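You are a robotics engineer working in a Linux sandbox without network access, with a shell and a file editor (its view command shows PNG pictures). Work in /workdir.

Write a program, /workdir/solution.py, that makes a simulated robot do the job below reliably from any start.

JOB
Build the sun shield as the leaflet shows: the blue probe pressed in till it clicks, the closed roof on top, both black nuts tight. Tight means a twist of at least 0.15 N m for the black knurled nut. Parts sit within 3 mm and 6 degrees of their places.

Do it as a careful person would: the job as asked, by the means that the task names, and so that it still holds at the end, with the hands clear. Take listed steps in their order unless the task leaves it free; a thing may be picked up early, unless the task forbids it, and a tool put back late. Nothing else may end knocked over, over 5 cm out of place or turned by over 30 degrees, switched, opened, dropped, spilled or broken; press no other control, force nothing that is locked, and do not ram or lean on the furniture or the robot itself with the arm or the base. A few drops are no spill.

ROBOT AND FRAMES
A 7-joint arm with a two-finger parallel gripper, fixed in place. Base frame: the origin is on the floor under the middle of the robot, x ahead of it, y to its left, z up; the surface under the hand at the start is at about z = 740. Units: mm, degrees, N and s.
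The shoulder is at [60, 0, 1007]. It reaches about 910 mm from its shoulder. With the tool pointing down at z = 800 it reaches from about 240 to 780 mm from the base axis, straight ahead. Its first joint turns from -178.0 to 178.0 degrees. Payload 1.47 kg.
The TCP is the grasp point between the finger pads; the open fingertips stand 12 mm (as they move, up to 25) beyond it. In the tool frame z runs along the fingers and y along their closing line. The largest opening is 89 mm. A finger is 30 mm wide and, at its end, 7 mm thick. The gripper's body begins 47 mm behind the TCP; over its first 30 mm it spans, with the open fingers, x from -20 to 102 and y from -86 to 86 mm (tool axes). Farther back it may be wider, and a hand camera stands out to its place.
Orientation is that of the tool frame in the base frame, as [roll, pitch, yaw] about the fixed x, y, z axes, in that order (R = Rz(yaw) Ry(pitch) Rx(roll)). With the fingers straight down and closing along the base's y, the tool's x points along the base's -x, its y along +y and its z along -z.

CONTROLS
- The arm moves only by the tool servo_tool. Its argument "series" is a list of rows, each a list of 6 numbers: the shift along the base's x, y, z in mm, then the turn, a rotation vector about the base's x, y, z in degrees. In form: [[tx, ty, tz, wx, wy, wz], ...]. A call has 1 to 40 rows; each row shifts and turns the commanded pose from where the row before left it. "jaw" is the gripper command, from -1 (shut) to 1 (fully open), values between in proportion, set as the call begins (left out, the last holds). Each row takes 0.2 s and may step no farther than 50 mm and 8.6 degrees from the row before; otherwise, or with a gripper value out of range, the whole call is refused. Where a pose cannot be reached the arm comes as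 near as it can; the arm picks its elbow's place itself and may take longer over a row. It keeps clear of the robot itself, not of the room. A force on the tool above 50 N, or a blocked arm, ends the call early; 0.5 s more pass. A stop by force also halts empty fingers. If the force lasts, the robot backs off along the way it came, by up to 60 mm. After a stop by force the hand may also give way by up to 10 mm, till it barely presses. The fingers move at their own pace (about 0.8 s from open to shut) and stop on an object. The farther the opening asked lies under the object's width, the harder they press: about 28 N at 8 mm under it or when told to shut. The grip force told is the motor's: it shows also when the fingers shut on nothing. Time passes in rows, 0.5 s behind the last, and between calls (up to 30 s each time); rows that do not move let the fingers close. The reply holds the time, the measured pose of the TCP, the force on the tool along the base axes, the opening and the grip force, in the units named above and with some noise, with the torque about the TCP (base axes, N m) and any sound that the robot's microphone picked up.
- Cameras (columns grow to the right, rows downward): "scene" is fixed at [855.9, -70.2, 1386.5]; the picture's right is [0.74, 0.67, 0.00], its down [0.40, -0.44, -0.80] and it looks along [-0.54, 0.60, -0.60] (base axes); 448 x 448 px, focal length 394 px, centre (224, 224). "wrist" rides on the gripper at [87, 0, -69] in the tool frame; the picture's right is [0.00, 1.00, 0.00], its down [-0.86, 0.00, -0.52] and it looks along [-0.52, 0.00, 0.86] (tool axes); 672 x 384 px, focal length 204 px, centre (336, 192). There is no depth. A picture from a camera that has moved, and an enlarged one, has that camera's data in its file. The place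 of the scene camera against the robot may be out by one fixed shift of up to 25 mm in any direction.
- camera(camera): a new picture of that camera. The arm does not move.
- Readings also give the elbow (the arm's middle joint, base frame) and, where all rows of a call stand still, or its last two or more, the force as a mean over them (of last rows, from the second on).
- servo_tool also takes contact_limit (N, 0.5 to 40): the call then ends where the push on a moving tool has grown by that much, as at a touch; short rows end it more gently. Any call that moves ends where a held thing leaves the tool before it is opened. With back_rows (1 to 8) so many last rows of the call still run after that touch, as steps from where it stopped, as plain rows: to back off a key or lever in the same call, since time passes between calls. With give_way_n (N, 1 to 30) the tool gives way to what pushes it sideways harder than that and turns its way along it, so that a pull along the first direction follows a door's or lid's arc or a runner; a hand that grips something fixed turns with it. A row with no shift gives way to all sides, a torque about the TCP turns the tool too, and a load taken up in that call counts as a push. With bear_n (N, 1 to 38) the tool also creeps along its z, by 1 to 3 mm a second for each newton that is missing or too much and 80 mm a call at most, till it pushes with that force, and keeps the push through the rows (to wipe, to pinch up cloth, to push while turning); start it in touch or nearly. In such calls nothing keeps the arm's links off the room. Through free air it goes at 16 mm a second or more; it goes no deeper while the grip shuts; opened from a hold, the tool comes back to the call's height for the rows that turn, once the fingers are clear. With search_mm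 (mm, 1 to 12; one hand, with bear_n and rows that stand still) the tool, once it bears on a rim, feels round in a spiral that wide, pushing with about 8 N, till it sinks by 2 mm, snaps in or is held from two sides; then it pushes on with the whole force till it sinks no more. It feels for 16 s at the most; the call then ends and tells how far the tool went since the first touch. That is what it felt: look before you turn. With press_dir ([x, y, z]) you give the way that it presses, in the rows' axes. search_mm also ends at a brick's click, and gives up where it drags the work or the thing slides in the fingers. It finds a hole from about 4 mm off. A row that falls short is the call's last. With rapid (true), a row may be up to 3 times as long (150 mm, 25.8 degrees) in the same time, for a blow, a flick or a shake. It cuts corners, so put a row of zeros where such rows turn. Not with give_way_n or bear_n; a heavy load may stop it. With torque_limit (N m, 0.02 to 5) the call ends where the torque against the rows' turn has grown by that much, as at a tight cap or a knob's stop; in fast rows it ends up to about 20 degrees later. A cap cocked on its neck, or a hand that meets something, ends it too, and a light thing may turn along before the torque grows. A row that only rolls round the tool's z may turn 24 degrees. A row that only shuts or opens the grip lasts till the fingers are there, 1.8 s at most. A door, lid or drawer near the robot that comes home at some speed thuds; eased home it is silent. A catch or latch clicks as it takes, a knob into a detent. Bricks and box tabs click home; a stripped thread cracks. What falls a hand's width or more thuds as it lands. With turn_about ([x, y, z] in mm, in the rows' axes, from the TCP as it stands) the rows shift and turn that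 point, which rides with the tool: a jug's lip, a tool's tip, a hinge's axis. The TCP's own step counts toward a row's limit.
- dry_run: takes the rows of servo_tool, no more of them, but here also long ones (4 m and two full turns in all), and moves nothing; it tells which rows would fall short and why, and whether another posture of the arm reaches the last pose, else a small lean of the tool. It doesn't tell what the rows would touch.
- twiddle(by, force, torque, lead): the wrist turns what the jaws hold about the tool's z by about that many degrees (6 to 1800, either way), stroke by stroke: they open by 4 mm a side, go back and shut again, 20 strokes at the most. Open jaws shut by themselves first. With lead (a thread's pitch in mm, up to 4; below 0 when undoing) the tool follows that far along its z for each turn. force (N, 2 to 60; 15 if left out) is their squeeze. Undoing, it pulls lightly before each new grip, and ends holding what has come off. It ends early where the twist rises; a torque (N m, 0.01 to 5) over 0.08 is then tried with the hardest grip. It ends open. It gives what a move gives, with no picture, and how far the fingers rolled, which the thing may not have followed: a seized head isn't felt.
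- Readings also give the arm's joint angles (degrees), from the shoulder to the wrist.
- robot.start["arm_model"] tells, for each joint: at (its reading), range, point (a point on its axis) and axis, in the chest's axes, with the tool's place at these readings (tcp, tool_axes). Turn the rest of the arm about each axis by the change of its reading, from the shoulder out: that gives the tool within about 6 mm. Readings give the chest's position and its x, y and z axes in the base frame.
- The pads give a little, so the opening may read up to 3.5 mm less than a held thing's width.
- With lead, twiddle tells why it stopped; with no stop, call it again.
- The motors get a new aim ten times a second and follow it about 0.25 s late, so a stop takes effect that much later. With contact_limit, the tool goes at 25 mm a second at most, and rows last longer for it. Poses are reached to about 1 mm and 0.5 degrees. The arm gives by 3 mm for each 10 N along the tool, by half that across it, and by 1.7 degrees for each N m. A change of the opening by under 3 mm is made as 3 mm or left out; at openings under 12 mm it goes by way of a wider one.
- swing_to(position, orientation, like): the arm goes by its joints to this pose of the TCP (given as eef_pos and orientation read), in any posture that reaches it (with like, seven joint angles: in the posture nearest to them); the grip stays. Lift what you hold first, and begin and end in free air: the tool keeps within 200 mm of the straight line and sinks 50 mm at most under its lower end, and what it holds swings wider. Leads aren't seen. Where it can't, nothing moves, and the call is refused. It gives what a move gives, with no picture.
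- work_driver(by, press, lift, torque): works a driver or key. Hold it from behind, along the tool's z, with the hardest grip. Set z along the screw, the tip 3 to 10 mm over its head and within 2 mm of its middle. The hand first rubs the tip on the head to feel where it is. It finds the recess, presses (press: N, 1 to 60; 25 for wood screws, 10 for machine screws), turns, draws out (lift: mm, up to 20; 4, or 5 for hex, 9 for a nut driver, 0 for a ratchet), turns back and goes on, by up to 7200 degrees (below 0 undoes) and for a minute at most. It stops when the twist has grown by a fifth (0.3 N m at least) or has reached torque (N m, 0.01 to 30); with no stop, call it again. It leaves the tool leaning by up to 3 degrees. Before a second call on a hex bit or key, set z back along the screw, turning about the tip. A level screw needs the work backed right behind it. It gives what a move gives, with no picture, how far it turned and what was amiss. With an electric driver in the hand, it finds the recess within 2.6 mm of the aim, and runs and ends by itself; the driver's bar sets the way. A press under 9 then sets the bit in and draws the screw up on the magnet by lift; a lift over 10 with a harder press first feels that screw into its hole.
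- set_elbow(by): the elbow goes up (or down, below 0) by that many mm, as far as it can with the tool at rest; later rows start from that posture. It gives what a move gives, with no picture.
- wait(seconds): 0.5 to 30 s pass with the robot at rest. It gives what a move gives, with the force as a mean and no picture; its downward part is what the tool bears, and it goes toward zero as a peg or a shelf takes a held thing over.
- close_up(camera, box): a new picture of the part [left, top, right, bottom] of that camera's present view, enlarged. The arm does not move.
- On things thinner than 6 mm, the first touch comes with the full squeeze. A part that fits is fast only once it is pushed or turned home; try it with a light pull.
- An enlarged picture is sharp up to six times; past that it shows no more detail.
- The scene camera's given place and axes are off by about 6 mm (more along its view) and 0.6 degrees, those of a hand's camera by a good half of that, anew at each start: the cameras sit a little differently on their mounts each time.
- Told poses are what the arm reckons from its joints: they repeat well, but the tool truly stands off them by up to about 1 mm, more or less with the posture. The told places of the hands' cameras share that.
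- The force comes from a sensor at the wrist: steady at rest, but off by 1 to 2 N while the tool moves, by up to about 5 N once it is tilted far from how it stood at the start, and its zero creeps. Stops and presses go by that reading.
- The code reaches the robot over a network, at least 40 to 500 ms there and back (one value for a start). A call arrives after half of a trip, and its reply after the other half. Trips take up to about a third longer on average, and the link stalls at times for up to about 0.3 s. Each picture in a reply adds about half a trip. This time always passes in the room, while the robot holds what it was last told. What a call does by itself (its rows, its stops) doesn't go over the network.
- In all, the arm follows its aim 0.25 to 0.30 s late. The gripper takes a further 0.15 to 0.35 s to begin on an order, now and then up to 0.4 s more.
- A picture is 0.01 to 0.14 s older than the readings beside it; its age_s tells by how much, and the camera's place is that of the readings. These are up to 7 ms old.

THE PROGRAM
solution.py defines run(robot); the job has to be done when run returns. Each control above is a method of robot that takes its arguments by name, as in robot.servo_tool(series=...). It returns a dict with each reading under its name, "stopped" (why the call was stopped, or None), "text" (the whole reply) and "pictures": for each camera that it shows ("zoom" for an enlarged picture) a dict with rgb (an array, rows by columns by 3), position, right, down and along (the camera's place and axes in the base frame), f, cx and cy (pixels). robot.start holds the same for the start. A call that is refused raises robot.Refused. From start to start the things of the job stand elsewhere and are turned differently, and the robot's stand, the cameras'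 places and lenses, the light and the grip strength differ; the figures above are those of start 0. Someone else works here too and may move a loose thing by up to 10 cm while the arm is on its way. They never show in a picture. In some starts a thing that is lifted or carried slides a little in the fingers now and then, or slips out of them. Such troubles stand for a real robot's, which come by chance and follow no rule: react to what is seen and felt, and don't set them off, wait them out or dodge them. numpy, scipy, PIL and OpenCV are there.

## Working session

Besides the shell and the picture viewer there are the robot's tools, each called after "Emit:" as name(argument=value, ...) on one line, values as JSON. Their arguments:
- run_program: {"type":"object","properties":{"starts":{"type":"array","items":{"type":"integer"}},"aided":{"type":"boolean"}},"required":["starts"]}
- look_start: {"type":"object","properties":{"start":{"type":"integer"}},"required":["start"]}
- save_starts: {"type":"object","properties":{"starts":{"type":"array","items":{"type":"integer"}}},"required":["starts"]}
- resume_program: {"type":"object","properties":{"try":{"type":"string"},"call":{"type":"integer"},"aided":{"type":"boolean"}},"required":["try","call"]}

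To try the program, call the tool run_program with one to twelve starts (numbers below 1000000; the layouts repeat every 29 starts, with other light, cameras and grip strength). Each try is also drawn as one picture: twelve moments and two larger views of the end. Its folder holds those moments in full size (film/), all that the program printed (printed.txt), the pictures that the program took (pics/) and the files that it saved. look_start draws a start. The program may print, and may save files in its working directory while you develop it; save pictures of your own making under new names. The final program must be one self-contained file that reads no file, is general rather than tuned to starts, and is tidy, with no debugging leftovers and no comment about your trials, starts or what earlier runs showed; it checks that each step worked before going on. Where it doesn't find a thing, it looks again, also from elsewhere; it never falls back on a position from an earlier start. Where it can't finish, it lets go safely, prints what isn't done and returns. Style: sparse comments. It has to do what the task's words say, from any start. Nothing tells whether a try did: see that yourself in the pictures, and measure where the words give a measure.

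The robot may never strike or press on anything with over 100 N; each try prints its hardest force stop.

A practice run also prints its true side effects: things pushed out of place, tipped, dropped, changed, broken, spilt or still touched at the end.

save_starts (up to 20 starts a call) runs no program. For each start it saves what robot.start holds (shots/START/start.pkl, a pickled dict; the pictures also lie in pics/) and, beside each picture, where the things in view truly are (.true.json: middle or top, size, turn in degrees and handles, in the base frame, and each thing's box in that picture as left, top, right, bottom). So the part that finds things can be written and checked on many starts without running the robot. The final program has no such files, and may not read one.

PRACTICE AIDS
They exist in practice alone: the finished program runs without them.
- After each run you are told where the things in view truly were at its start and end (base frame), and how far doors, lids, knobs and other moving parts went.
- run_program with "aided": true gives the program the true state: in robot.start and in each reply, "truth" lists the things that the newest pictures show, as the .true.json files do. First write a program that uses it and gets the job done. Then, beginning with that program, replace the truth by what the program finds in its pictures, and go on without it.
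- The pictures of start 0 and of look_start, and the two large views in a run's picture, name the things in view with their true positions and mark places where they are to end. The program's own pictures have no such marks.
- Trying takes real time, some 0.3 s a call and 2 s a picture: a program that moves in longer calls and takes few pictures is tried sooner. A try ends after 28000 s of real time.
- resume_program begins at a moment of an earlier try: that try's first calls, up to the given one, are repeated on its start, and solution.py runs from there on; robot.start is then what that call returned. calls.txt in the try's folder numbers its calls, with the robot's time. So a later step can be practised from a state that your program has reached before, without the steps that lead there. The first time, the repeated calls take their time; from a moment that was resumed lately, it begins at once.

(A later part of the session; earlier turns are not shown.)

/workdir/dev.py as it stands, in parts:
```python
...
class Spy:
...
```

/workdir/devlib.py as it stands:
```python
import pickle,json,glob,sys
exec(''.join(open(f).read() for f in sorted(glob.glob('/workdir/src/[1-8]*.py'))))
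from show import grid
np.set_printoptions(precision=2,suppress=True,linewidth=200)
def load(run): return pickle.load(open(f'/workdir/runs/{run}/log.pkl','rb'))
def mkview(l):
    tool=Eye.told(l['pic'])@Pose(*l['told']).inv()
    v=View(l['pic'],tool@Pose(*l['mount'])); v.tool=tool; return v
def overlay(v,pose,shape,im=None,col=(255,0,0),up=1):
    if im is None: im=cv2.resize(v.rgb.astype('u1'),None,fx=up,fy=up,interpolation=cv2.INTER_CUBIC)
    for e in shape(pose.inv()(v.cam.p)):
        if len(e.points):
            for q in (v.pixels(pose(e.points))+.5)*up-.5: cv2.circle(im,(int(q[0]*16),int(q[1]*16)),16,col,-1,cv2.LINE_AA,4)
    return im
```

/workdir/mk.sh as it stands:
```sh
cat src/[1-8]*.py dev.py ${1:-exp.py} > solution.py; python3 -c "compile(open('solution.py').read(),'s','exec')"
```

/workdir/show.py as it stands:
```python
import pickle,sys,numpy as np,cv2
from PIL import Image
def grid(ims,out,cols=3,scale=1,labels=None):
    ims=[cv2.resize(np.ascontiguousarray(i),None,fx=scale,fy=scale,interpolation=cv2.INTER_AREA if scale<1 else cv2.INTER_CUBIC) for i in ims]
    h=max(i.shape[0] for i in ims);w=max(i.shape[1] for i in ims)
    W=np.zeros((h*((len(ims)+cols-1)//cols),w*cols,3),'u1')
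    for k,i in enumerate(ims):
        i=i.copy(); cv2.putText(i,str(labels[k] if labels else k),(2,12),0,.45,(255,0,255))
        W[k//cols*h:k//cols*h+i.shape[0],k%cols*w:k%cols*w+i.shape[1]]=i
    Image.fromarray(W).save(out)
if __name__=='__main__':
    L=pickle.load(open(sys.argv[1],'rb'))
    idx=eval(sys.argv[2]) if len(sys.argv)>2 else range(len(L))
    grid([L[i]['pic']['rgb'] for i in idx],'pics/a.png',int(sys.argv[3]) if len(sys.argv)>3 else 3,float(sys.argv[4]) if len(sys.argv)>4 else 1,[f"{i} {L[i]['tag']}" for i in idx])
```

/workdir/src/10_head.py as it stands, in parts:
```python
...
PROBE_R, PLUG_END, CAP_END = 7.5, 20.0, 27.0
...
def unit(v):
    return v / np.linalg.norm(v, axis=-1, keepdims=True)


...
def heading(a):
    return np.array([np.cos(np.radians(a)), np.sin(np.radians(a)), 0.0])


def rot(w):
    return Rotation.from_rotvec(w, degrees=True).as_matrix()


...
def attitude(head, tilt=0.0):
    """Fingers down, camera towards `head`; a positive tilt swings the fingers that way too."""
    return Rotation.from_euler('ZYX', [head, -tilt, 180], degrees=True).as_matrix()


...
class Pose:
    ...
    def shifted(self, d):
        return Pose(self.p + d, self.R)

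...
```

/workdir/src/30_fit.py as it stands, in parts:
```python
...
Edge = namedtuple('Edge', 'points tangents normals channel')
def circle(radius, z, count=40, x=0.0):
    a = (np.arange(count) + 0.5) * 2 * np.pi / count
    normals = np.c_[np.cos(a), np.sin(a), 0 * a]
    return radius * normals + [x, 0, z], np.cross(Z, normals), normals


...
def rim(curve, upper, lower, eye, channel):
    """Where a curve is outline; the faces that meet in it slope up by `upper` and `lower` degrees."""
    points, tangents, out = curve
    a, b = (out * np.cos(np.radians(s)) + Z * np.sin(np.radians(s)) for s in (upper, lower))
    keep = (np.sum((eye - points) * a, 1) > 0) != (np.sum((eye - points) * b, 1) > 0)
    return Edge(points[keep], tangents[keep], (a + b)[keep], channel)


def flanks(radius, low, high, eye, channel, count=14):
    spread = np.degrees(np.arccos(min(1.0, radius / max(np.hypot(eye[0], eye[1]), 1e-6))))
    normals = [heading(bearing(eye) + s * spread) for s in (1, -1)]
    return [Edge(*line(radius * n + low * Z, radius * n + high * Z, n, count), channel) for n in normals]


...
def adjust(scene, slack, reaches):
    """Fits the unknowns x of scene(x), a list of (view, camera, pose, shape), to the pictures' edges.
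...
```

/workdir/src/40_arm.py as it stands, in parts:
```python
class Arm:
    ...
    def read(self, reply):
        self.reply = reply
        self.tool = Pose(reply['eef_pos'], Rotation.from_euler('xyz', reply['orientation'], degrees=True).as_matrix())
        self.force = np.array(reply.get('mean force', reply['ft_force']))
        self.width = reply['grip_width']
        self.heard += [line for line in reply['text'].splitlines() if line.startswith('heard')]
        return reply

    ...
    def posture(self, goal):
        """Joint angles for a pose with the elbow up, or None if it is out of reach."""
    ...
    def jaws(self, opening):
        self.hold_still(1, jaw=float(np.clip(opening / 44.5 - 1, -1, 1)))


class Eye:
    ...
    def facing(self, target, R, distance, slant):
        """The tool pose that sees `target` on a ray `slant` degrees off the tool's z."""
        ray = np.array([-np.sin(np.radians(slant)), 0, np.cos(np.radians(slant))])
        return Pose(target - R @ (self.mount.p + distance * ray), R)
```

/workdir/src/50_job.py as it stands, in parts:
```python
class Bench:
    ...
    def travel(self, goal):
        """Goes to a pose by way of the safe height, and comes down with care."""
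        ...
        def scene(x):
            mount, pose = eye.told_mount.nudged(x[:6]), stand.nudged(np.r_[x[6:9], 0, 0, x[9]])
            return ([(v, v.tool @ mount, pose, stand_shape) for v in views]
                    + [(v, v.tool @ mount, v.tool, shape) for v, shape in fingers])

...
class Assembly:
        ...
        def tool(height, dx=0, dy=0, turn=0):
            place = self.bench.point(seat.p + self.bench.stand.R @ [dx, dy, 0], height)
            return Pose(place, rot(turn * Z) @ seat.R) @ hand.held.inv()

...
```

View /workdir/pics/a.png

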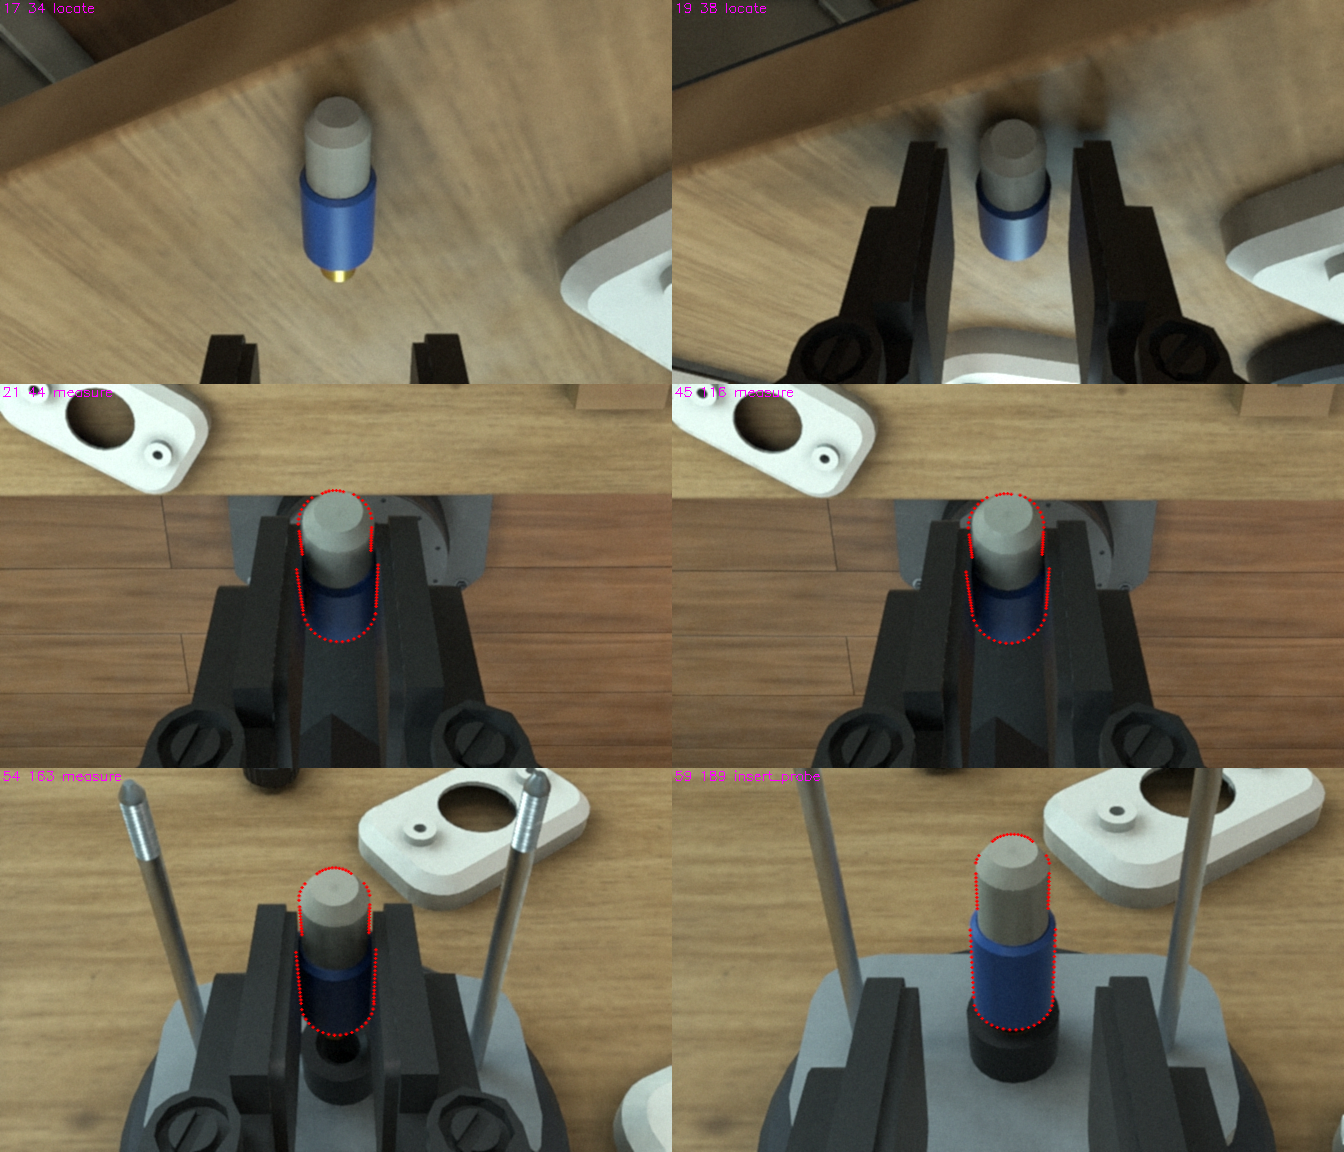

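```bash
cd /workdir && cat runs/012_start2/printed.txt | head -60; sed -n 38,70p runs/012_start2/trace.txt | cut -c1-300; tail -5 runs/012_start2/calls.txt; grep -n -i refus runs/012_start2/calls.txt | head
```

```text
30.2 calibrate [ 0.13 -1.08 -2.53  0.28  0.48 -0.1   2.15  4.37  0.11 -0.02] 0.8856110776640578 4
30.2 stand [312.21 423.17 740.11] -45.01531456083304
34.6 locate probe [458.42 300.86 747.61] [-0.79  0.69  0.  ] 1.0
34.6 grip probe 15 True 0 1.5 104.93074905235551
44.5 locate probe [458.07 300.7  747.61] [-0.35 -0.16  0.  ] 0.9770114942528736
46.9 locate probe [458.3  300.61 747.61] [ 0.23 -0.09  0.  ] 0.9540229885057471
49.0 locate probe [458.28 300.44 747.61] [-0.02 -0.18  0.  ] 0.8522727272727273
56.5 track [0.11 0.06 0.  ] 0.08551034774828281 0.9693877551020408
56.5 held [-1.98  0.5  23.4 ] [ 1.48  0.22 -2.52 -0.05  2.52 -0.04] 0.42045454545454547
probe: the arm cannot swing to a pose; trying again.
70.2 put down [383.44 307.37 770.35] [ 0.26 -0.37 -0.25]
78.7 locate probe [398.83 309.38 747.61] [-1.51  0.25  0.  ] 1.0
78.7 grip probe 15 False 20 22.4 150.944049229545
89.4 locate probe [399.05 308.82 747.61] [ 0.21 -0.56  0.  ] 1.0
91.7 locate probe [399.25 308.8  747.61] [ 0.21 -0.02  0.  ] 1.0
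93.9 locate probe [398.92 308.85 747.61] [-0.33  0.05  0.  ] 1.0
111.2 put down [426.34 367.13 766.54] [0.26 0.27 1.06]
119.3 locate probe [426.66 368.13 747.61] [-0.69  1.    0.  ] 1.0
119.3 grip probe 15 True 0 1.4 105.92660995106986
128.6 locate probe [426.35 367.89 747.61] [-0.3  -0.24  0.  ] 0.9770114942528736
130.9 locate probe [426.12 368.05 747.61] [-0.23  0.16  0.  ] 0.9425287356321839
133.1 locate probe [426.21 368.12 747.61] [0.09 0.07 0.  ] 0.8522727272727273
140.4 track [-0.19  0.05  0.  ] -0.07565704152327157 0.9693877551020408
140.4 held [-1.42  0.16 24.42] [ 1.56  0.52 -1.06 -0.   -5.57 -0.  ] 0.3068181818181818
probe: the probe sits badly in the fingers; trying again.
153.3 put down [482.91 389.08 770.35] [-0.11  0.12 -0.15]
161.0 locate probe [486.36 376.96 747.61] [-0.88  0.66  0.  ] 1.0
161.0 grip probe 15 True 0 2.2 106.06056192379002
170.3 locate probe [486.19 376.9  747.61] [-0.16 -0.05  0.  ] 0.9770114942528736
172.7 locate probe [485.97 376.61 747.61] [-0.23 -0.3   0.  ] 0.9540229885057471
174.8 locate probe [485.91 377.6  747.61] [-0.06  0.99  0.  ] 0.8863636363636364
182.3 track [0.03 0.   0.  ] -0.022369634249940873 0.9693877551020408
182.3 held [-0.04  0.17 23.38] [ 2.42  0.43 -2.08  0.   -4.25  0.  ] 0.39080459770114945
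probe: the probe sits badly in the fingers; trying again.
195.6 put down [534.78 423.24 770.35] [0.02 0.36 0.05]
204.2 locate probe [538.55 411.48 747.61] [-0.71  1.19  0.  ] 1.0
204.2 grip probe 15 True 0 1.5 106.11226681632151
213.9 locate probe [538.13 411.64 747.61] [-0.41  0.17  0.  ] 0.9770114942528736
216.2 locate probe [537.97 411.66 747.61] [-0.16  0.01  0.  ] 0.9545454545454546
218.3 locate probe [537.87 411.56 747.61] [-0.1 -0.1  0. ] 0.8181818181818182
226.1 track [0.19 0.08 0.  ] 0.033369918197479365 0.9693877551020408
226.1 held [-0.53  0.21 23.51] [ 2.25  0.58 -1.52  0.02 -3.91  0.02] 0.32954545454545453
probe: the probe sits badly in the fingers; trying again.
238.8 put down [476.78 393.22 770.35] [ 0.12  0.08 -0.45]
247.7 locate probe [480.4  381.26 747.61] [-0.05  0.05  0.  ] 1.0
247.7 grip probe 15 True 0 2.9 105.805084909566
257.8 locate probe [479.79 381.15 747.61] [-0.61 -0.11  0.  ] 0.9770114942528736
260.1 locate probe [479.98 381.56 747.61] [0.19 0.41 0.  ] 0.9540229885057471
262.3 locate probe [479.92 381.27 747.61] [-0.07 -0.29  0.  ] 0.7931034482758621
271.2 track [-0.04 -0.29  0.  ] -0.07174932911414089 0.9693877551020408
271.2 held [-2.65  0.47 24.21] [ 0.91  0.17 -1.16  0.03  3.09  0.03] 0.4318181818181818
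probe: the arm cannot swing to a pose; trying again.
284.6 put down [531.04 423.16 770.35] [ 0.56  0.04 -0.35]
293.4 locate probe [535.02 410.74 747.61] [-0.2  -0.29  0.  ] 1.0
293.4 grip probe 15 True 0 1.5 106.29103596568851
303.0 locate probe [534.74 411.3  747.61] [-0.28  0.56  0.  ] 0.9770114942528736
305.4 locate probe [534.8  411.16 747.61] [ 0.06 -0.13  0.  ] 0.9540229885057471
307.6 locate probe [534.61 411.49 747.61] [-0.19  0.33  0.  ] 0.8181818181818182
315.3 track [-0.08  0.14  0.  ] 0.033112377536639315 0.9693877551020408
315.3 held [-0.85  0.24 23.83] [ 2.06  0.48 -1.14  0.02 -4.36  0.02] 0.36363636363636365
38    pic 19 close<locate<pick
39 50.8 servo hold_still<jaws<pick {'jaw': -1.0} [454.6, 312.7, 770.0] [179.8, 22.1, 104.8] F [-0.1, -0.04, 0.19] [0.03, -0.01, 0.01] w 14.8 28.0 [ 46  31   0 109 -24  54 -43] 
40 52.3 servo move<pick<fetch  [454.2, 312.6, 794.8] [179.8, 22.1, 104.8] F [-0.3, -0.2, 0.1] [0.04, -0.04, 0.02] w 14.8 27.9 [ 46  28   0 109 -23  57 -44] 
41 54.2 servo move<rise<travel  [454.2, 312.5, 944.2] [179.9, 22.2, 104.8] F [-0.1, 0.0, -0.3] [-0.01, -0.01, 0.0] w 14.8 27.8 [ 45  16   2 100 -20  76 -51] 
42 56.5 swing swing<travel<view_stand  [252.1, 364.1, 962.4] [-179.7, -3.9, 45.0] F [0.2, -0.3, 0.0] [0.04, 0.03, 0.01] w 14.8 27.9 [ 61 -13   2 133  -1  57  18] 
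43    pic 20 close<view_stand<track_stand
44    pic 21 close<measure<enter
45 60.2 swing swing<travel<put_down  [383.5, 306.8, 945.5] [-179.8, 22.0, 150.0] F [0.0, -0.2, 0.2] [0.03, 0.02, 0.02] w 14.8 28.1 [ 58  -5  -5 128 -27  57 -82] 
46 66.1 servo feel<travel<put_down {'contact_limit': 6} [383.8, 307.2, 815.2] [-179.8, 22.0, 149.9] F [0.0, -0.1, 0.3] [0.02, 0.03, 0.02] w 14.8 28.0 [ 56   9  -5 135 -36  38 -70] 
47 70.2 servo feel<put_down<attempt {'contact_limit': 4} [383.7, 307.0, 770.1] [-179.8, 22.0, 149.9] F [0.1, 0.1, 0.7] [0.02, 0.0, 0.01] w 14.8 27.7 [ 51  16  -1 135 -42  32 -63] ["stopped in row 16: the force on the tool changed by as much as was asked; the commanded pose now lies on the row's line
48 71.5 servo hold_still<jaws<release {'jaw': -0.46} [383.6, 306.9, 770.1] [-179.8, 22.0, 149.9] F [0.0, -0.15, 0.32] [0.03, 0.0, 0.02] w 24.1 0.0 [ 51  16  -1 135 -42  32 -63] 
49 73.8 servo move<rise<put_down  [382.5, 307.3, 945.1] [180.0, 21.9, 150.0] F [0.1, -0.3, 0.0] [0.03, 0.0, 0.01] w 24.1 0.1 [ 50  -5   3 129 -26  56 -82] 
50 76.3 swing swing<travel<look_down  [277.8, 366.5, 1066.8] [-179.9, -16.0, 59.2] F [0.4, -0.3, -0.3] [0.06, 0.04, 0.03] w 24.1 0.0 [ 59 -23   0 128   0  59   0] 
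51    pic 22 wide<search<fetch
52 78.7 swing swing<travel<look_down  [350.8, 264.6, 945.7] [-179.9, -16.0, 42.0] F [-0.1, -0.4, 0.1] [0.05, -0.01, 0.02] w 24.1 0.0 [ 42 -24   0 149   0  39   0] 
53    pic 23 close<locate<search
54    pic 24 wide<search<fetch
55 80.3 servo hold_still<jaws<pick {'jaw': -0.46} [350.7, 265.0, 945.5] [179.9, -16.0, 42.1] F [0.1, -0.1, -0.01] [0.02, 0.04, 0.02] w 24.1 0.0 [ 42 -24   0 149   0  39   0] 
56 83.3 swing swing<travel<pick  [399.2, 309.3, 945.7] [179.8, -0.2, 151.0] F [0.1, -0.1, 0.3] [0.02, 0.0, 0.01] w 24.1 0.0 [  44   -1   -2  122    0   59 -109] 
57 89.4 servo feel<travel<pick {'contact_limit': 6} [399.1, 309.1, 812.9] [179.9, -0.2, 151.0] F [0.1, -0.1, 0.2] [0.02, 0.01, 0.01] w 24.1 0.1 [  43   12   -1  130    1   38 -109] 
58    pic 25 close<locate<pick
59 91.7 servo feel<pick<fetch {'contact_limit': 5} [399.0, 308.8, 787.6] [179.9, -0.2, 151.0] F [0.1, -0.1, 0.3] [0.03, 0.02, 0.01] w 24.1 0.0 [  43   15   -1  131    1   34 -109] 
60    pic 26 close<locate<pick
61 93.9 servo feel<pick<fetch {'contact_limit': 5} [399.0, 308.7, 767.6] [179.9, -0.2, 151.0] F [0.1, -0.1, 0.1] [0.01, 0.01, 0.0] w 24.1 0.0 [  43   18    0  131    1   31 -109] 
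62    pic 27 close<locate<pick
63 95.6 servo hold_still<jaws<pick {'jaw': -1.0} [399.0, 308.7, 767.7] [179.9, -0.2, 151.0] F [0.04, -0.13, 0.2] [0.01, 0.02, 0.0] w 14.3 28.3 [  43   18    0  131    1   31 -109] 
64 97.1 servo move<pick<fetch  [398.5, 308.3, 793.2] [179.9, -0.2, 151.0] F [0.2, -0.1, -0.1] [0.02, 0.02, 0.0] w 14.3 27.9 [  43   14    0  131    0   34 -109] 
65 99.4 servo move<rise<travel  [398.4, 308.6, 945.7] [179.9, -0.2, 151.0] F [0.2, -0.3, -0.2] [0.03, 0.03, 0.0] w 14.3 27.9 [  41   -1    1  122    0   59 -109] 
66 101.3 swing swing<travel<put_down  [426.4, 367.2, 944.8] [179.8, -0.3, 105.9] F [0.0, -0.2, 0.1] [0.03, -0.01, 0.01] w 14.3 28.3 [ 44  10   2 108   0  61 -61] 
67 107.4 servo feel<travel<put_down {'contact_limit': 6} [426.6, 366.7, 812.8] [-179.8, 0.1, 106.0] F [0.1, -0.1, 0.3] [0.02, 0.01, 0.01] w 14.3 27.2 [ 43  21   2 116  -1  42 -60] 
68 111.2 servo feel<put_down<fetch {'contact_limit': 4} [426.6, 367.4, 767.6] [-179.9, 0.0, 106.0] F [-0.4, -0.5, 3.1] [-0.01, 0.04, 0.0] w 14.3 27.9 [ 43  27   2 117  -2  36 -60] 
69 112.5 servo hold_still<jaws<release {'jaw': -0.46} [426.7, 367.6, 766.7] [-179.9, 0.0, 106.0] F [-0.11, -0.08, 1.28] [0.0, 0.01, 0.01] w 23.5 0.0 [ 43  27   2 117  -2  36 -60] 
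70 114.8 servo move<rise<put_down  [425.8, 366.8, 947.0] [-179.9, 0.0, 106.0] F [0.2, -0.1, -0.1] [0.02, 0.02, 0.0] w 23.5 0.0 [ 41  10   4 108  -1  62 -60] 
229 399.1 s servo_tool
230 401.1 s servo_tool
231 403.7 s swing_to
232 403.9 s close_up
233 404.1 s close_up
```

```bash
cd /workdir && sed -n 36,56p runs/012_start2/calls.txt | cut -c1-400; grep -n swing runs/012_start8/trace.txt | cut -c1-260 | tail -12; python3 - <<'E'
import pickle
s=pickle.load(open('/workdir/shots/2/start.pkl','rb'))
print(s['arm_model'])
E
```

```text
36 47.0 s close_up
37 49.0 s servo_tool
38 49.2 s close_up
39 50.8 s servo_tool
40 52.3 s servo_tool
41 54.2 s servo_tool
42 56.5 s swing_to
43 56.6 s close_up
44 56.9 s close_up
45 60.2 s swing_to
46 66.1 s servo_tool
47 70.2 s servo_tool
48 71.5 s servo_tool
49 73.8 s servo_tool
50 76.3 s swing_to
51 76.5 s camera
52 78.7 s swing_to
53 78.9 s close_up
54 79.1 s camera
55 80.3 s servo_tool
56 83.3 s swing_to
98:98 162.6 swing swing<travel<look_down  [413.0, 444.5, 1063.7] [179.8, -16.2, 51.5] F [-0.1, -0.1, -0.4] [0.02, -0.03, -0.01] w 24.4 0.0 [ 56   4  -5 101   0  58   0] 
100:100 164.7 swing swing<travel<look_down  [242.9, 517.5, 945.3] [179.9, -15.9, 70.3] F [-0.1, -0.2, -0.6] [0.06, -0.03, 0.0] w 24.4 0.0 [ 65   6   6 119  -1  39   1] 
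104:104 169.0 swing swing<travel<pick  [256.0, 575.3, 945.1] [-180.0, 21.8, -162.3] F [0.1, -0.4, -0.2] [0.07, -0.01, 0.03] w 24.4 0.1 [  75   20    2  100  -25   52 -107] 
114:114 186.8 swing swing<travel<view_stand  [394.8, 435.7, 958.0] [-179.9, -3.8, 45.5] F [0.1, 0.3, -0.6] [-0.04, 0.01, -0.01] w 14.5 26.7 [ 52  13   0 104   0  60   7] 
117:117 190.0 swing swing<travel<enter  [439.5, 479.9, 945.2] [-178.6, -65.9, 44.4] F [0.1, 0.0, -0.5] [0.03, -0.05, 0.01] w 14.5 26.8 [ 56  21   1 136  15 -43  -6] 
192:192 268.2 swing swing<travel<insert_probe  [453.9, 493.7, 944.7] [180.0, 0.0, -44.8] F [-0.2, -0.1, 0.2] [0.01, -0.05, 0.0] w 0.0 21.9 [52 34  0 74  0 72 96] 
199:199 285.8 swing swing<travel<look_down  [412.9, 444.5, 1063.8] [179.9, -15.9, 51.6] F [-0.4, 0.2, -0.2] [-0.02, -0.07, -0.02] w 0.0 22.1 [ 47   5   4 100   0  59   0] 
201:201 288.1 swing swing<travel<look_down  [494.2, 546.5, 1062.6] [180.0, -16.0, 51.6] F [-0.2, 0.1, -0.1] [0.0, -0.05, -0.01] w 0.0 21.9 [51 35  0 58  0 72  0] 
203:203 291.2 swing swing<travel<look_down  [260.1, 570.9, 1063.5] [179.9, -15.8, 70.4] F [-0.4, 0.1, -0.2] [-0.01, -0.06, -0.02] w 0.0 21.8 [68 12  3 91 -1 61  1] 
205:205 293.9 swing swing<travel<look_down  [514.6, 365.8, 1062.9] [180.0, -16.0, 38.8] F [0.1, 0.1, -0.2] [-0.02, -0.01, -0.01] w 0.0 21.9 [40  8 -1 97  0 59  0] 
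207:207 296.1 swing swing<travel<look_down  [345.2, 358.2, 1063.9] [-179.9, -16.2, 51.2] F [-0.1, 0.2, 0.3] [-0.04, -0.01, -0.01] w 0.0 21.9 [ 52 -17   0 123   0  57   0] 
209:209 298.9 swing swing<travel<look_down  [77.0, 600.9, 1063.5] [180.0, -16.0, 88.4] F [0.2, -0.3, -0.2] [0.05, 0.03, 0.01] w 0.0 22.1 [86 11  3 92 -1 60  0] 
{'at': [27.29, 0.79, 3.68, 96.23, -0.03, 83.07, -148.96], 'range': [[-175.0, 175.0], [-116.0, 118.0], [-175.0, 175.0], [-3.0, 181.0], [-175.0, 175.0], [-95.0, 178.0], [-175.0, 175.0]], 'point': [[60.0, 0.0, 0.0], [60.0, 0.0, 0.0], [63.6, 1.9, 293.0], [108.6, 28.9, 292.2], [408.2, 208.6, 327.3], [408.2, 208.6, 327.3], [473.3, 247.7, 230.2]], 'axis': [[0.0, 0.0, 1.0], [-0.4585, 0.8887, 0.0], [0.0123, 0.0063, 0.9999], [-0.5145, 0.8575, 0.0009], [0.851, 0.5108, -0.1222], [-0.5146, 0.8574, 0.0003], [-0.0015, -0.0005, -1.0]], 'slides': [False, False, False, False, False, False, False], 'tcp': [473.0, 247.6, 80.4], 'tool_axes': [[-1.0, 0.0013, 0.0015], [0.0013, 1.0, -0.0005], [-0.0015, -0.0005, -1.0]]}
```

```bash
cd /workdir && python3 - <<'E'
import json,glob,numpy as np
for s in range(12):
    f=glob.glob(f'shots/{s}/pics/*scene.true.json')
    t=json.load(open(f[0]))
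    if s==0: print(json.dumps(t)[:900])
    things=t if isinstance(t,list) else t.get('things',t)
    for th in things:
        if 'stand' in th['name'] or 'base' in th['name']:
            m=np.array(th.get('middle') or th.get('top')); d=m[:2]-[60,0]
            print(s,th['name'],m,round(np.linalg.norm(d)),round(np.degrees(np.arctan2(d[1],d[0]))),th.get('turn'))
E
cat > exp_swing.py <<'E'
def run(robot):
    spy=Spy(robot); job=Assembly(spy); spy.job=job
    b,arm=job.bench,job.arm
    arm.jaws(15)
    for P in ([312,423],[400,330],[240,440]):
      P=np.array([*P,740.])
      for tilt in (58,64,68,72,78):
        b.travel(job.eye.facing(P, attitude(45, 4), 300, 4))
        goal=Pose(P+205*Z-25*heading(45),attitude(45,tilt))
        a=arm.posture(goal)
        low=arm.posture(goal.shifted(-125*Z))
        try:
            r=robot.swing_to(position=goal.p.tolist(),orientation=Rotation.from_matrix(goal.R).as_euler('xyz',degrees=True).tolist(),like=a.tolist())
            arm.read(r); arm.aim=goal
            print(P,tilt,a,'ok',r['joint angles'],low)
            print('    dry',robot.dry_run(series=[[0,0,-25,0,0,0]]*5)['text'])
        except robot.Refused as e:
            print(P,tilt,a,low,'REFUSED',e)
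E
sh mk.sh exp_swing.py
```

```text
{"time_s": 0.0, "things": [{"name": "white louvre ring", "centre": [195.0, 510.0, 749.0], "size": [92.0, 56.0, 18.0], "yaw": 85.0, "tilt": 0, "foot_top_z": [740.0, 758.0], "box": [168, 203, 203, 226]}, {"name": "white louvre ring", "centre": [402.0, 599.0, 749.0], "size": [92.0, 56.0, 18.0], "yaw": 79.0, "tilt": 0, "foot_top_z": [740.0, 758.0], "box": [248, 219, 284, 243]}, {"name": "white louvre ring", "centre": [517.0, 552.0, 749.0], "size": [92.0, 56.0, 18.0], "yaw": -158.0, "tilt": 0, "foot_top_z": [740.0, 758.0], "box": [272, 248, 314, 273]}, {"name": "white shield roof", "centre": [622.0, 389.0, 749.0], "size": [92.0, 56.0, 18.0], "yaw": -67.0, "tilt": 0, "foot_top_z": [740.0, 758.0], "box": [273, 307, 308, 350]}, {"name": "blue air probe", "centre": [417.0, 307.0, 747.0], "size": [15.0, 15.0, 47.0], "yaw": 98.0, "tilt": 90, "foot_top_z": [740.0, 755.0], "box": [179, 289, 196, 306]Traceback (most recent call last):
  File "<stdin>", line 9, in <module>
IndexError: too many indices for array: array is 0-dimensional, but 1 were indexed
```

Emit:
run_program(starts=[2])

```text
start 2: the program ran to its end; ended at 102 s after 46 calls; force stops 0; side effects: none; picture: runs/013_start2/film.png
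truly, at the start (base frame, mm): white louvre ring middle [140.0, 420.0, 749.0], turned 149.0 degrees; white louvre ring middle [180.0, 601.0, 749.0], turned 70.0 degrees; white louvre ring middle [450.0, 487.0, 749.0], turned 133.0 degrees; white shield roof middle [214.0, 306.0, 749.0], turned 105.0 degrees; blue air probe middle [458.0, 304.0, 747.0], turned 105.0 degrees; black knurled nut middle [224.0, 503.0, 747.0], turned -131.0 degrees; black knurled nut middle [397.0, 223.0, 747.0], turned -155.0 degrees; wooden probe holder middle [327.0, 260.0, 747.0], turned -45.0 degrees; shield stand middle [313.0, 423.0, 805.0], turned -45.0 degrees
truly, at the end (base frame, mm): white louvre ring middle [140.0, 420.0, 749.0], turned 149.0 degrees; white louvre ring middle [180.0, 601.0, 749.0], turned 70.0 degrees; white louvre ring middle [450.0, 487.0, 749.0], turned 133.0 degrees; white shield roof middle [214.0, 306.0, 749.0], turned 105.0 degrees; blue air probe middle [458.0, 304.0, 747.0], turned 105.0 degrees; black knurled nut middle [224.0, 503.0, 747.0], turned -131.0 degrees; black knurled nut middle [397.0, 223.0, 747.0], turned -155.0 degrees; shield stand middle [313.0, 423.0, 805.0], turned -45.0 degrees; wooden probe holder middle [327.0, 260.0, 747.0], turned -45.0 degrees; scrap tray middle [223.0, 753.0, 754.0], turned -45.0 degrees; shield leaflet middle [550.0, 691.0, 873.0], turned -46.0 degrees
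[312. 423. 740.] 68 [ 44.71  10.4   34.89 160.05  38.91 -62.35 -12.7 ] ok [45.4, 10.3, 34.1, 160.0, 38.9, -62.2, -12.7] [ 56.39  43.39  17.74 151.51  27.11 -85.36  -5.1 ]
    dry every row is in reach
[312. 423. 740.] 72 [ 51.17  14.79  27.56 159.91  35.8  -70.12 -10.04] ok [51.1, 14.8, 27.5, 160.1, 35.6, -70.3, -9.9] [ 73.33  45.5    1.16 150.82  27.92 -86.75   7.17]
    dry every row is in reach
[312. 423. 740.] 78 [ 59.59  21.35  17.63 158.8   32.13 -80.67  -5.9 ] ok [59.1, 21.6, 18.2, 158.7, 32.1, -80.8, -5.9] [ 90.41  53.07 -14.56 148.86  31.93 -89.    21.36]
    dry every row is in reach
[400. 330. 740.] 58 [ 65.8   -9.66 -21.01 168.34   3.1  -37.4   -5.37] ok [61.4, -9.3, -17.4, 168.4, 1.2, -37.5, -3.5] [ 45.41  29.18  -2.4  161.84  -2.19 -69.04   0.87]
    dry every row is in reach
[400. 330. 740.] 64 [ 42.62  -1.99  -0.   169.18  -2.74 -51.21   0.66] ok [43.4, -2.0, -1.3, 169.2, -3.6, -51.1, 0.9] [ 43.1   36.79  -0.   159.84  -1.73 -80.63  -0.56]
    dry every row is in reach
[400. 330. 740.] 68 [ 42.72   3.43  -0.   169.05  -2.42 -60.48   0.33] ok [40.2, 3.5, 2.9, 169.0, -1.7, -60.5, -0.1] [ 43.11  41.79  -0.   157.97  -1.75 -87.74  -0.65]
    dry every row is in reach
[400. 330. 740.] 72 [ 42.81   9.21  -0.   168.35  -2.22 -69.57   0.09] ok [39.9, 9.2, 3.2, 168.4, -1.7, -69.4, -0.4] None
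    dry every row is in reach
[400. 330. 740.] 78 [ 43.71  18.04  -0.81 166.35  -2.09 -82.39   0.08] ok [40.0, 17.8, 2.7, 166.5, -2.3, -82.0, -1.1] None
    dry every row is in reach
[240. 440. 740.] 58 [ 97.41   2.1    0.   153.36  69.56 -45.83 -27.32] ok [87.8, 2.2, 9.6, 153.3, 69.6, -46.1, -27.5] [ 99.57  30.18  -7.01 155.    44.63 -58.88   7.09]
    dry every row is in reach
[240. 440. 740.] 64 [ 97.15   6.5   -0.   156.38  60.73 -54.46 -16.61] ok [87.8, 6.3, 9.4, 156.1, 61.2, -54.8, -17.7] [ 94.15  36.52  -1.46 153.31  44.64 -70.17   8.35]
    dry every row is in reach
[240. 440. 740.] 68 [ 96.72  10.19  -0.   157.39  56.57 -60.7  -11.17] ok [93.7, 10.2, 3.0, 157.5, 56.4, -61.2, -11.3] [ 92.55  40.9   -0.   151.79  44.64 -76.83   9.58]
    dry every row is in reach
[240. 440. 740.] 72 [ 96.11  14.32   0.   157.72  53.46 -67.13  -6.72] ok [96.5, 14.4, -0.3, 157.6, 53.7, -67.1, -6.6] [ 92.34  45.21  -0.   150.02  44.85 -82.6   11.23]
    dry every row is in reach
[240. 440. 740.] 78 [ 94.93  21.     0.   157.12  50.25 -76.8   -1.48] ok [93.1, 20.6, 1.7, 157.4, 49.8, -76.9, -1.9] [ 95.06  51.44  -2.83 147.08  46.21 -89.    15.13]
    dry every row is in reach
```

```bash
cd /workdir && head -8 runs/013_start2/printed.txt; python3 - <<'E'
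import json,glob,numpy as np
for s in range(12):
    f=glob.glob(f'shots/{s}/pics/*scene.true.json')
    t=json.load(open(f[0]))
    for th in t['things']:
        if 'stand' in th['name']:
            m=np.array(th['centre']); d=m[:2]-[60,0]
            print(s,th['name'],m,round(np.linalg.norm(d)),round(np.degrees(np.arctan2(d[1],d[0]))),th.get('yaw'))
E
```

```text
[312. 423. 740.] 58 [ 80.64  -0.87   0.   158.01  49.03 -40.89 -20.24] ok [67.4, -1.1, 13.1, 158.0, 49.1, -40.4, -20.1] [ 74.49  29.86   0.4  155.92  28.37 -63.16   3.02]
    dry every row is in reach
[312. 423. 740.] 64 [ 79.41   4.14   0.   160.36  40.38 -51.64 -11.11] ok [73.2, 4.2, 6.1, 160.4, 40.3, -52.0, -11.3] [ 68.65  36.87   6.15 154.01  28.23 -75.17   1.98]
    dry every row is in reach
[312. 423. 740.] 68 [ 44.71  10.4   34.89 160.05  38.91 -62.35 -12.7 ] ok [45.4, 10.3, 34.1, 160.0, 38.9, -62.2, -12.7] [ 56.39  43.39  17.74 151.51  27.11 -85.36  -5.1 ]
    dry every row is in reach
[312. 423. 740.] 72 [ 51.17  14.79  27.56 159.91  35.8  -70.12 -10.04] ok [51.1, 14.8, 27.5, 160.1, 35.6, -70.3, -9.9] [ 73.33  45.5    1.16 150.82  27.92 -86.75   7.17]
    dry every row is in reach
1 shield stand [313. 423. 805.] 493 59 -45.0
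2 shield stand [313. 423. 805.] 493 59 -45.0
3 shield stand [454. 423. 805.] 578 47 -45.0
4 shield stand [383. 494. 805.] 590 57 -45.0
6 shield stand [489. 317. 805.] 533 36 -45.0
7 shield stand [383. 423. 805.] 532 53 -45.0
9 shield stand [383. 494. 805.] 590 57 -45.0
10 shield stand [348. 387. 805.] 482 53 -45.0
11 shield stand [419. 387. 805.] 528 47 -45.0
```

```bash
cd /workdir && cat > t_held.py <<'E'
from devlib import *
def mk(ch_top,ch_fl,bound,bottom):
    def shape(eye):
        edges = flanks(6.05, 14, 22, eye, ch_fl, 10)
        edges += [rim(circle(3.8, CAP_END), 90, 30, eye, ch_top), rim(circle(6.05, 23.6), 30, 0, eye, ch_top)]
        if bound:
            p,t,o=circle(6.05,11); k=np.sum((eye-p)*o,1)>0.3*np.hypot(*eye[:2])
            edges.append(Edge(p[k],t[k],-o[k]*0+Z,'blue'))
        if bottom: edges.append(rim(circle(PROBE_R, -10), 0, -90, eye, 'blue'))
        return edges
    return shape
R0=attitude(0,-22).T@rot(90*Y)
for run in ('012_start8','012_start2'):
    L=load(run)
    idx=[i for i,l in enumerate(L) if 'measure' in l['tag']][:7]
    for name,shape in dict(a=mk('grey','light',1,1),b=mk('light','light',1,1),c=mk('light','light',1,0)).items():
        print(run,name)
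        for i in idx:
            v=mkview(L[i]); held=Pose([-3.7,0.1,25.6],R0)
            ray=unit(held.p-L[i]['mount'][0]); ray[1]=0; acr=np.cross(Y,ray)
            out=[]
            for sl in ([5,.5,5,6],[5,.5,.2,3],[5,.5,.2,.2]):
                mv=lambda x:Pose(held.p+x[0]*acr+x[1]*Y+x[2]*ray,rot(x[3]*Y)@held.R)
                x,m=adjust(lambda x:[(v,v.cam,v.tool@mv(x),shape)],sl,(4,2,1.2,.7))
                out.append('%s %.2f'%(x,m))
            print('  ',i,*out,sep='  |')
E
python3 t_held.py
```

```text
012_start8 a
    |21  |[-0.07 -0.1  -2.03 -0.08] 0.69  |[-0.14 -0.05 -0.01 -0.88] 0.69  |[-0.17 -0.08 -0.01 -0.03] 0.66
    |29  |[-0.32 -0.11 -3.1   0.32] 0.73  |[-0.43 -0.05 -0.02 -0.95] 0.72  |[-0.51 -0.07 -0.01 -0.01] 0.65
    |37  |[-0.24 -0.1  -1.79  0.26] 0.73  |[-0.31 -0.08 -0.01 -0.41] 0.73  |[-0.36 -0.1  -0.01  0.  ] 0.72
    |45  |[ 0.34 -0.13 -2.56  0.34] 0.76  |[ 0.28 -0.05 -0.01 -0.85] 0.74  |[ 0.19 -0.08 -0.01 -0.01] 0.71
    |46  |[ 0.3  -0.04 -1.11 -0.97] 0.72  |[ 0.26 -0.08 -0.02 -1.42] 0.73  |[ 0.6  -0.09 -0.02 -0.02] 0.70
    |47  |[ 0.46 -0.06 -3.2  -4.55] 0.71  |[ 0.38 -0.22 -0.03 -5.41] 0.73  |[ 1.47 -0.17 -0.01 -0.01] 0.46
    |48  |[ 0.41 -0.1  -3.24 -4.82] 0.72  |[ 0.34 -0.25 -0.03 -6.23] 0.70  |[ 1.53 -0.25 -0.01 -0.01] 0.45
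012_start8 b
    |21  |[-0.12 -0.1  -1.08 -0.33] 0.81  |[-0.16 -0.09 -0.01 -0.78] 0.80  |[-0.17 -0.11 -0.01 -0.02] 0.81
    |29  |[-0.39 -0.06 -1.83  0.08] 0.88  |[-0.5  -0.07 -0.02 -0.31] 0.86  |[-0.51 -0.08 -0.02 -0.01] 0.84
    |37  |[-0.29 -0.1  -1.17  0.26] 0.89  |[-0.34 -0.1  -0.01 -0.18] 0.89  |[-0.34 -0.1  -0.01 -0.01] 0.89
    |45  |[ 0.25 -0.1  -1.13  0.18] 0.84  |[ 0.2  -0.09 -0.01 -0.17] 0.82  |[ 0.19 -0.09 -0.01 -0.  ] 0.81
    |46  |[ 0.3  -0.03 -0.88 -0.88] 0.68  |[ 0.26 -0.07 -0.01 -1.2 ] 0.68  |[ 0.52 -0.08 -0.01 -0.02] 0.66
    |47  |[ 0.47 -0.03 -3.3  -4.45] 0.65  |[ 0.38 -0.25 -0.02 -5.1 ] 0.68  |[ 1.46 -0.22 -0.01 -0.01] 0.47
    |48  |[ 0.44 -0.02 -3.51 -4.48] 0.67  |[ 0.3  -0.32 -0.02 -5.77] 0.69  |[ 1.56 -0.39 -0.   -0.  ] 0.51
012_start8 c
    |21  |[-0.48 -0.13 -0.88 -1.58] 0.84  |[-0.42 -0.12 -0.01 -1.58] 0.86  |[-0.11 -0.13 -0.01 -0.01] 0.82
    |29  |[-0.85 -0.05 -1.72 -1.7 ] 0.91  |[-0.87 -0.05 -0.02 -2.1 ] 0.88  |[-0.46 -0.07 -0.02 -0.01] 0.84
    |37  |[-0.73 -0.11 -1.   -1.31] 0.91  |[-0.73 -0.1  -0.01 -1.55] 0.91  |[-0.37 -0.11 -0.02 -0.01] 0.91
    |45  |[-0.25 -0.09 -1.09 -1.92] 0.88  |[-0.21 -0.09 -0.02 -1.99] 0.88  |[ 0.19 -0.1  -0.01 -0.01] 0.82
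    |46  |[ 0.25 -0.03 -0.79 -1.07] 0.86  |[ 0.21 -0.07 -0.01 -1.36] 0.86  |[ 0.53 -0.08 -0.01 -0.01] 0.86
    |47  |[ 0.5  -0.04 -3.29 -4.34] 0.75  |[ 1.13 -0.25 -0.01 -1.62] 0.64  |[ 1.46 -0.21 -0.01 -0.01] 0.62
    |48  |[ 0.82  0.07 -4.92 -2.67] 0.86  |[ 1.2  -0.39 -0.01 -1.77] 0.62  |[ 1.56 -0.39 -0.   -0.  ] 0.68
012_start2 a
    |21  |[-0.34 -0.12  1.28  0.59] 0.68  |[-0.28 -0.12  0.01  0.78] 0.68  |[-0.39 -0.14  0.01  0.02] 0.59
    |35  |[-0.22 -0.02  1.9   0.29] 0.62  |[-0.11 -0.02  0.01  0.64] 0.58  |[-0.12 -0.03  0.01  0.03] 0.60
    |43  |[0.08 0.01 1.9  0.14] 0.61  |[ 0.17 -0.01  0.01  0.59] 0.61  |[ 0.16 -0.02  0.01  0.03] 0.59
    |51  |[-0.08  0.02  1.44  0.09] 0.61  |[0.  0.  0.  0.4] 0.61  |[0.   0.02 0.01 0.02] 0.62
    |59  |[-0.12  0.05  1.55  0.43] 0.66  |[-0.03  0.07  0.    0.65] 0.65  |[0.   0.03 0.01 0.02] 0.64
    |67  |[-0.15  0.03  1.75  0.19] 0.61  |[-0.06 -0.01  0.01  0.63] 0.62  |[-0.06  0.01  0.01  0.03] 0.64
    |75  |[-0.06  0.03  1.21  0.19] 0.70  |[-0.    0.    0.01  0.5 ] 0.69  |[-0.01  0.01  0.01  0.02] 0.70
012_start2 b
    |21  |[-0.22 -0.16 -1.11  0.32] 0.84  |[-0.24 -0.15 -0.01 -0.18] 0.82  |[-0.22 -0.15 -0.01 -0.01] 0.84
    |35  |[-0.06 -0.   -0.28  0.27] 0.81  |[-0.06 -0.   -0.    0.13] 0.81  |[-0.07  0.01  0.    0.01] 0.81
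    |43  |[ 0.24  0.03 -0.41  0.23] 0.82  |[ 0.23  0.03 -0.    0.03] 0.82  |[ 0.24  0.03 -0.01 -0.  ] 0.82
    |51  |[ 0.07  0.05 -0.46  0.1 ] 0.85  |[ 0.06  0.06 -0.   -0.14] 0.85  |[ 0.06  0.05 -0.01 -0.01] 0.85
    |59  |[ 0.04  0.02 -0.22  0.06] 0.88  |[ 0.04  0.02 -0.   -0.04] 0.88  |[ 0.04  0.02 -0.   -0.01] 0.88
    |67  |[ 0.01  0.04 -0.26  0.18] 0.84  |[ 0.    0.05 -0.    0.04] 0.85  |[ 0.    0.04 -0.    0.  ] 0.85
    |75  |[ 0.08  0.03 -0.23 -0.11] 0.90  |[ 0.08  0.04 -0.   -0.33] 0.91  |[ 0.08  0.03 -0.01 -0.02] 0.91
012_start2 c
    |21  |[-0.83 -0.19 -0.75 -2.04] 0.91  |[-0.73 -0.18 -0.01 -1.9 ] 0.91  |[-0.27 -0.18 -0.02 -0.01] 0.89
    |35  |[-0.67 -0.04  0.06 -2.09] 0.82  |[-0.48 -0.04 -0.   -1.37] 0.82  |[-0.15 -0.05 -0.01 -0.01] 0.82
    |43  |[-0.34  0.   -0.08 -2.06] 0.82  |[-0.17  0.   -0.   -1.43] 0.82  |[ 0.18 -0.   -0.01 -0.01] 0.82
    |51  |[-0.45  0.06 -0.1  -1.98] 0.85  |[-0.28  0.06 -0.   -1.41] 0.86  |[ 0.06  0.05 -0.01 -0.01] 0.86
    |59  |[-0.49 -0.04 -0.18 -1.74] 0.91  |[-0.31 -0.03 -0.   -1.2 ] 0.91  |[ 0.01 -0.02 -0.01 -0.01] 0.91
    |67  |[-0.58  0.02 -0.13 -2.07] 0.84  |[-0.41  0.02 -0.   -1.45] 0.84  |[-0.07  0.01 -0.01 -0.01] 0.85
    |75  |[-0.44  0.   -0.27 -1.92] 0.95  |[-0.27  0.02 -0.   -1.41] 0.95  |[ 0.09  0.01 -0.01 -0.01] 0.95
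```

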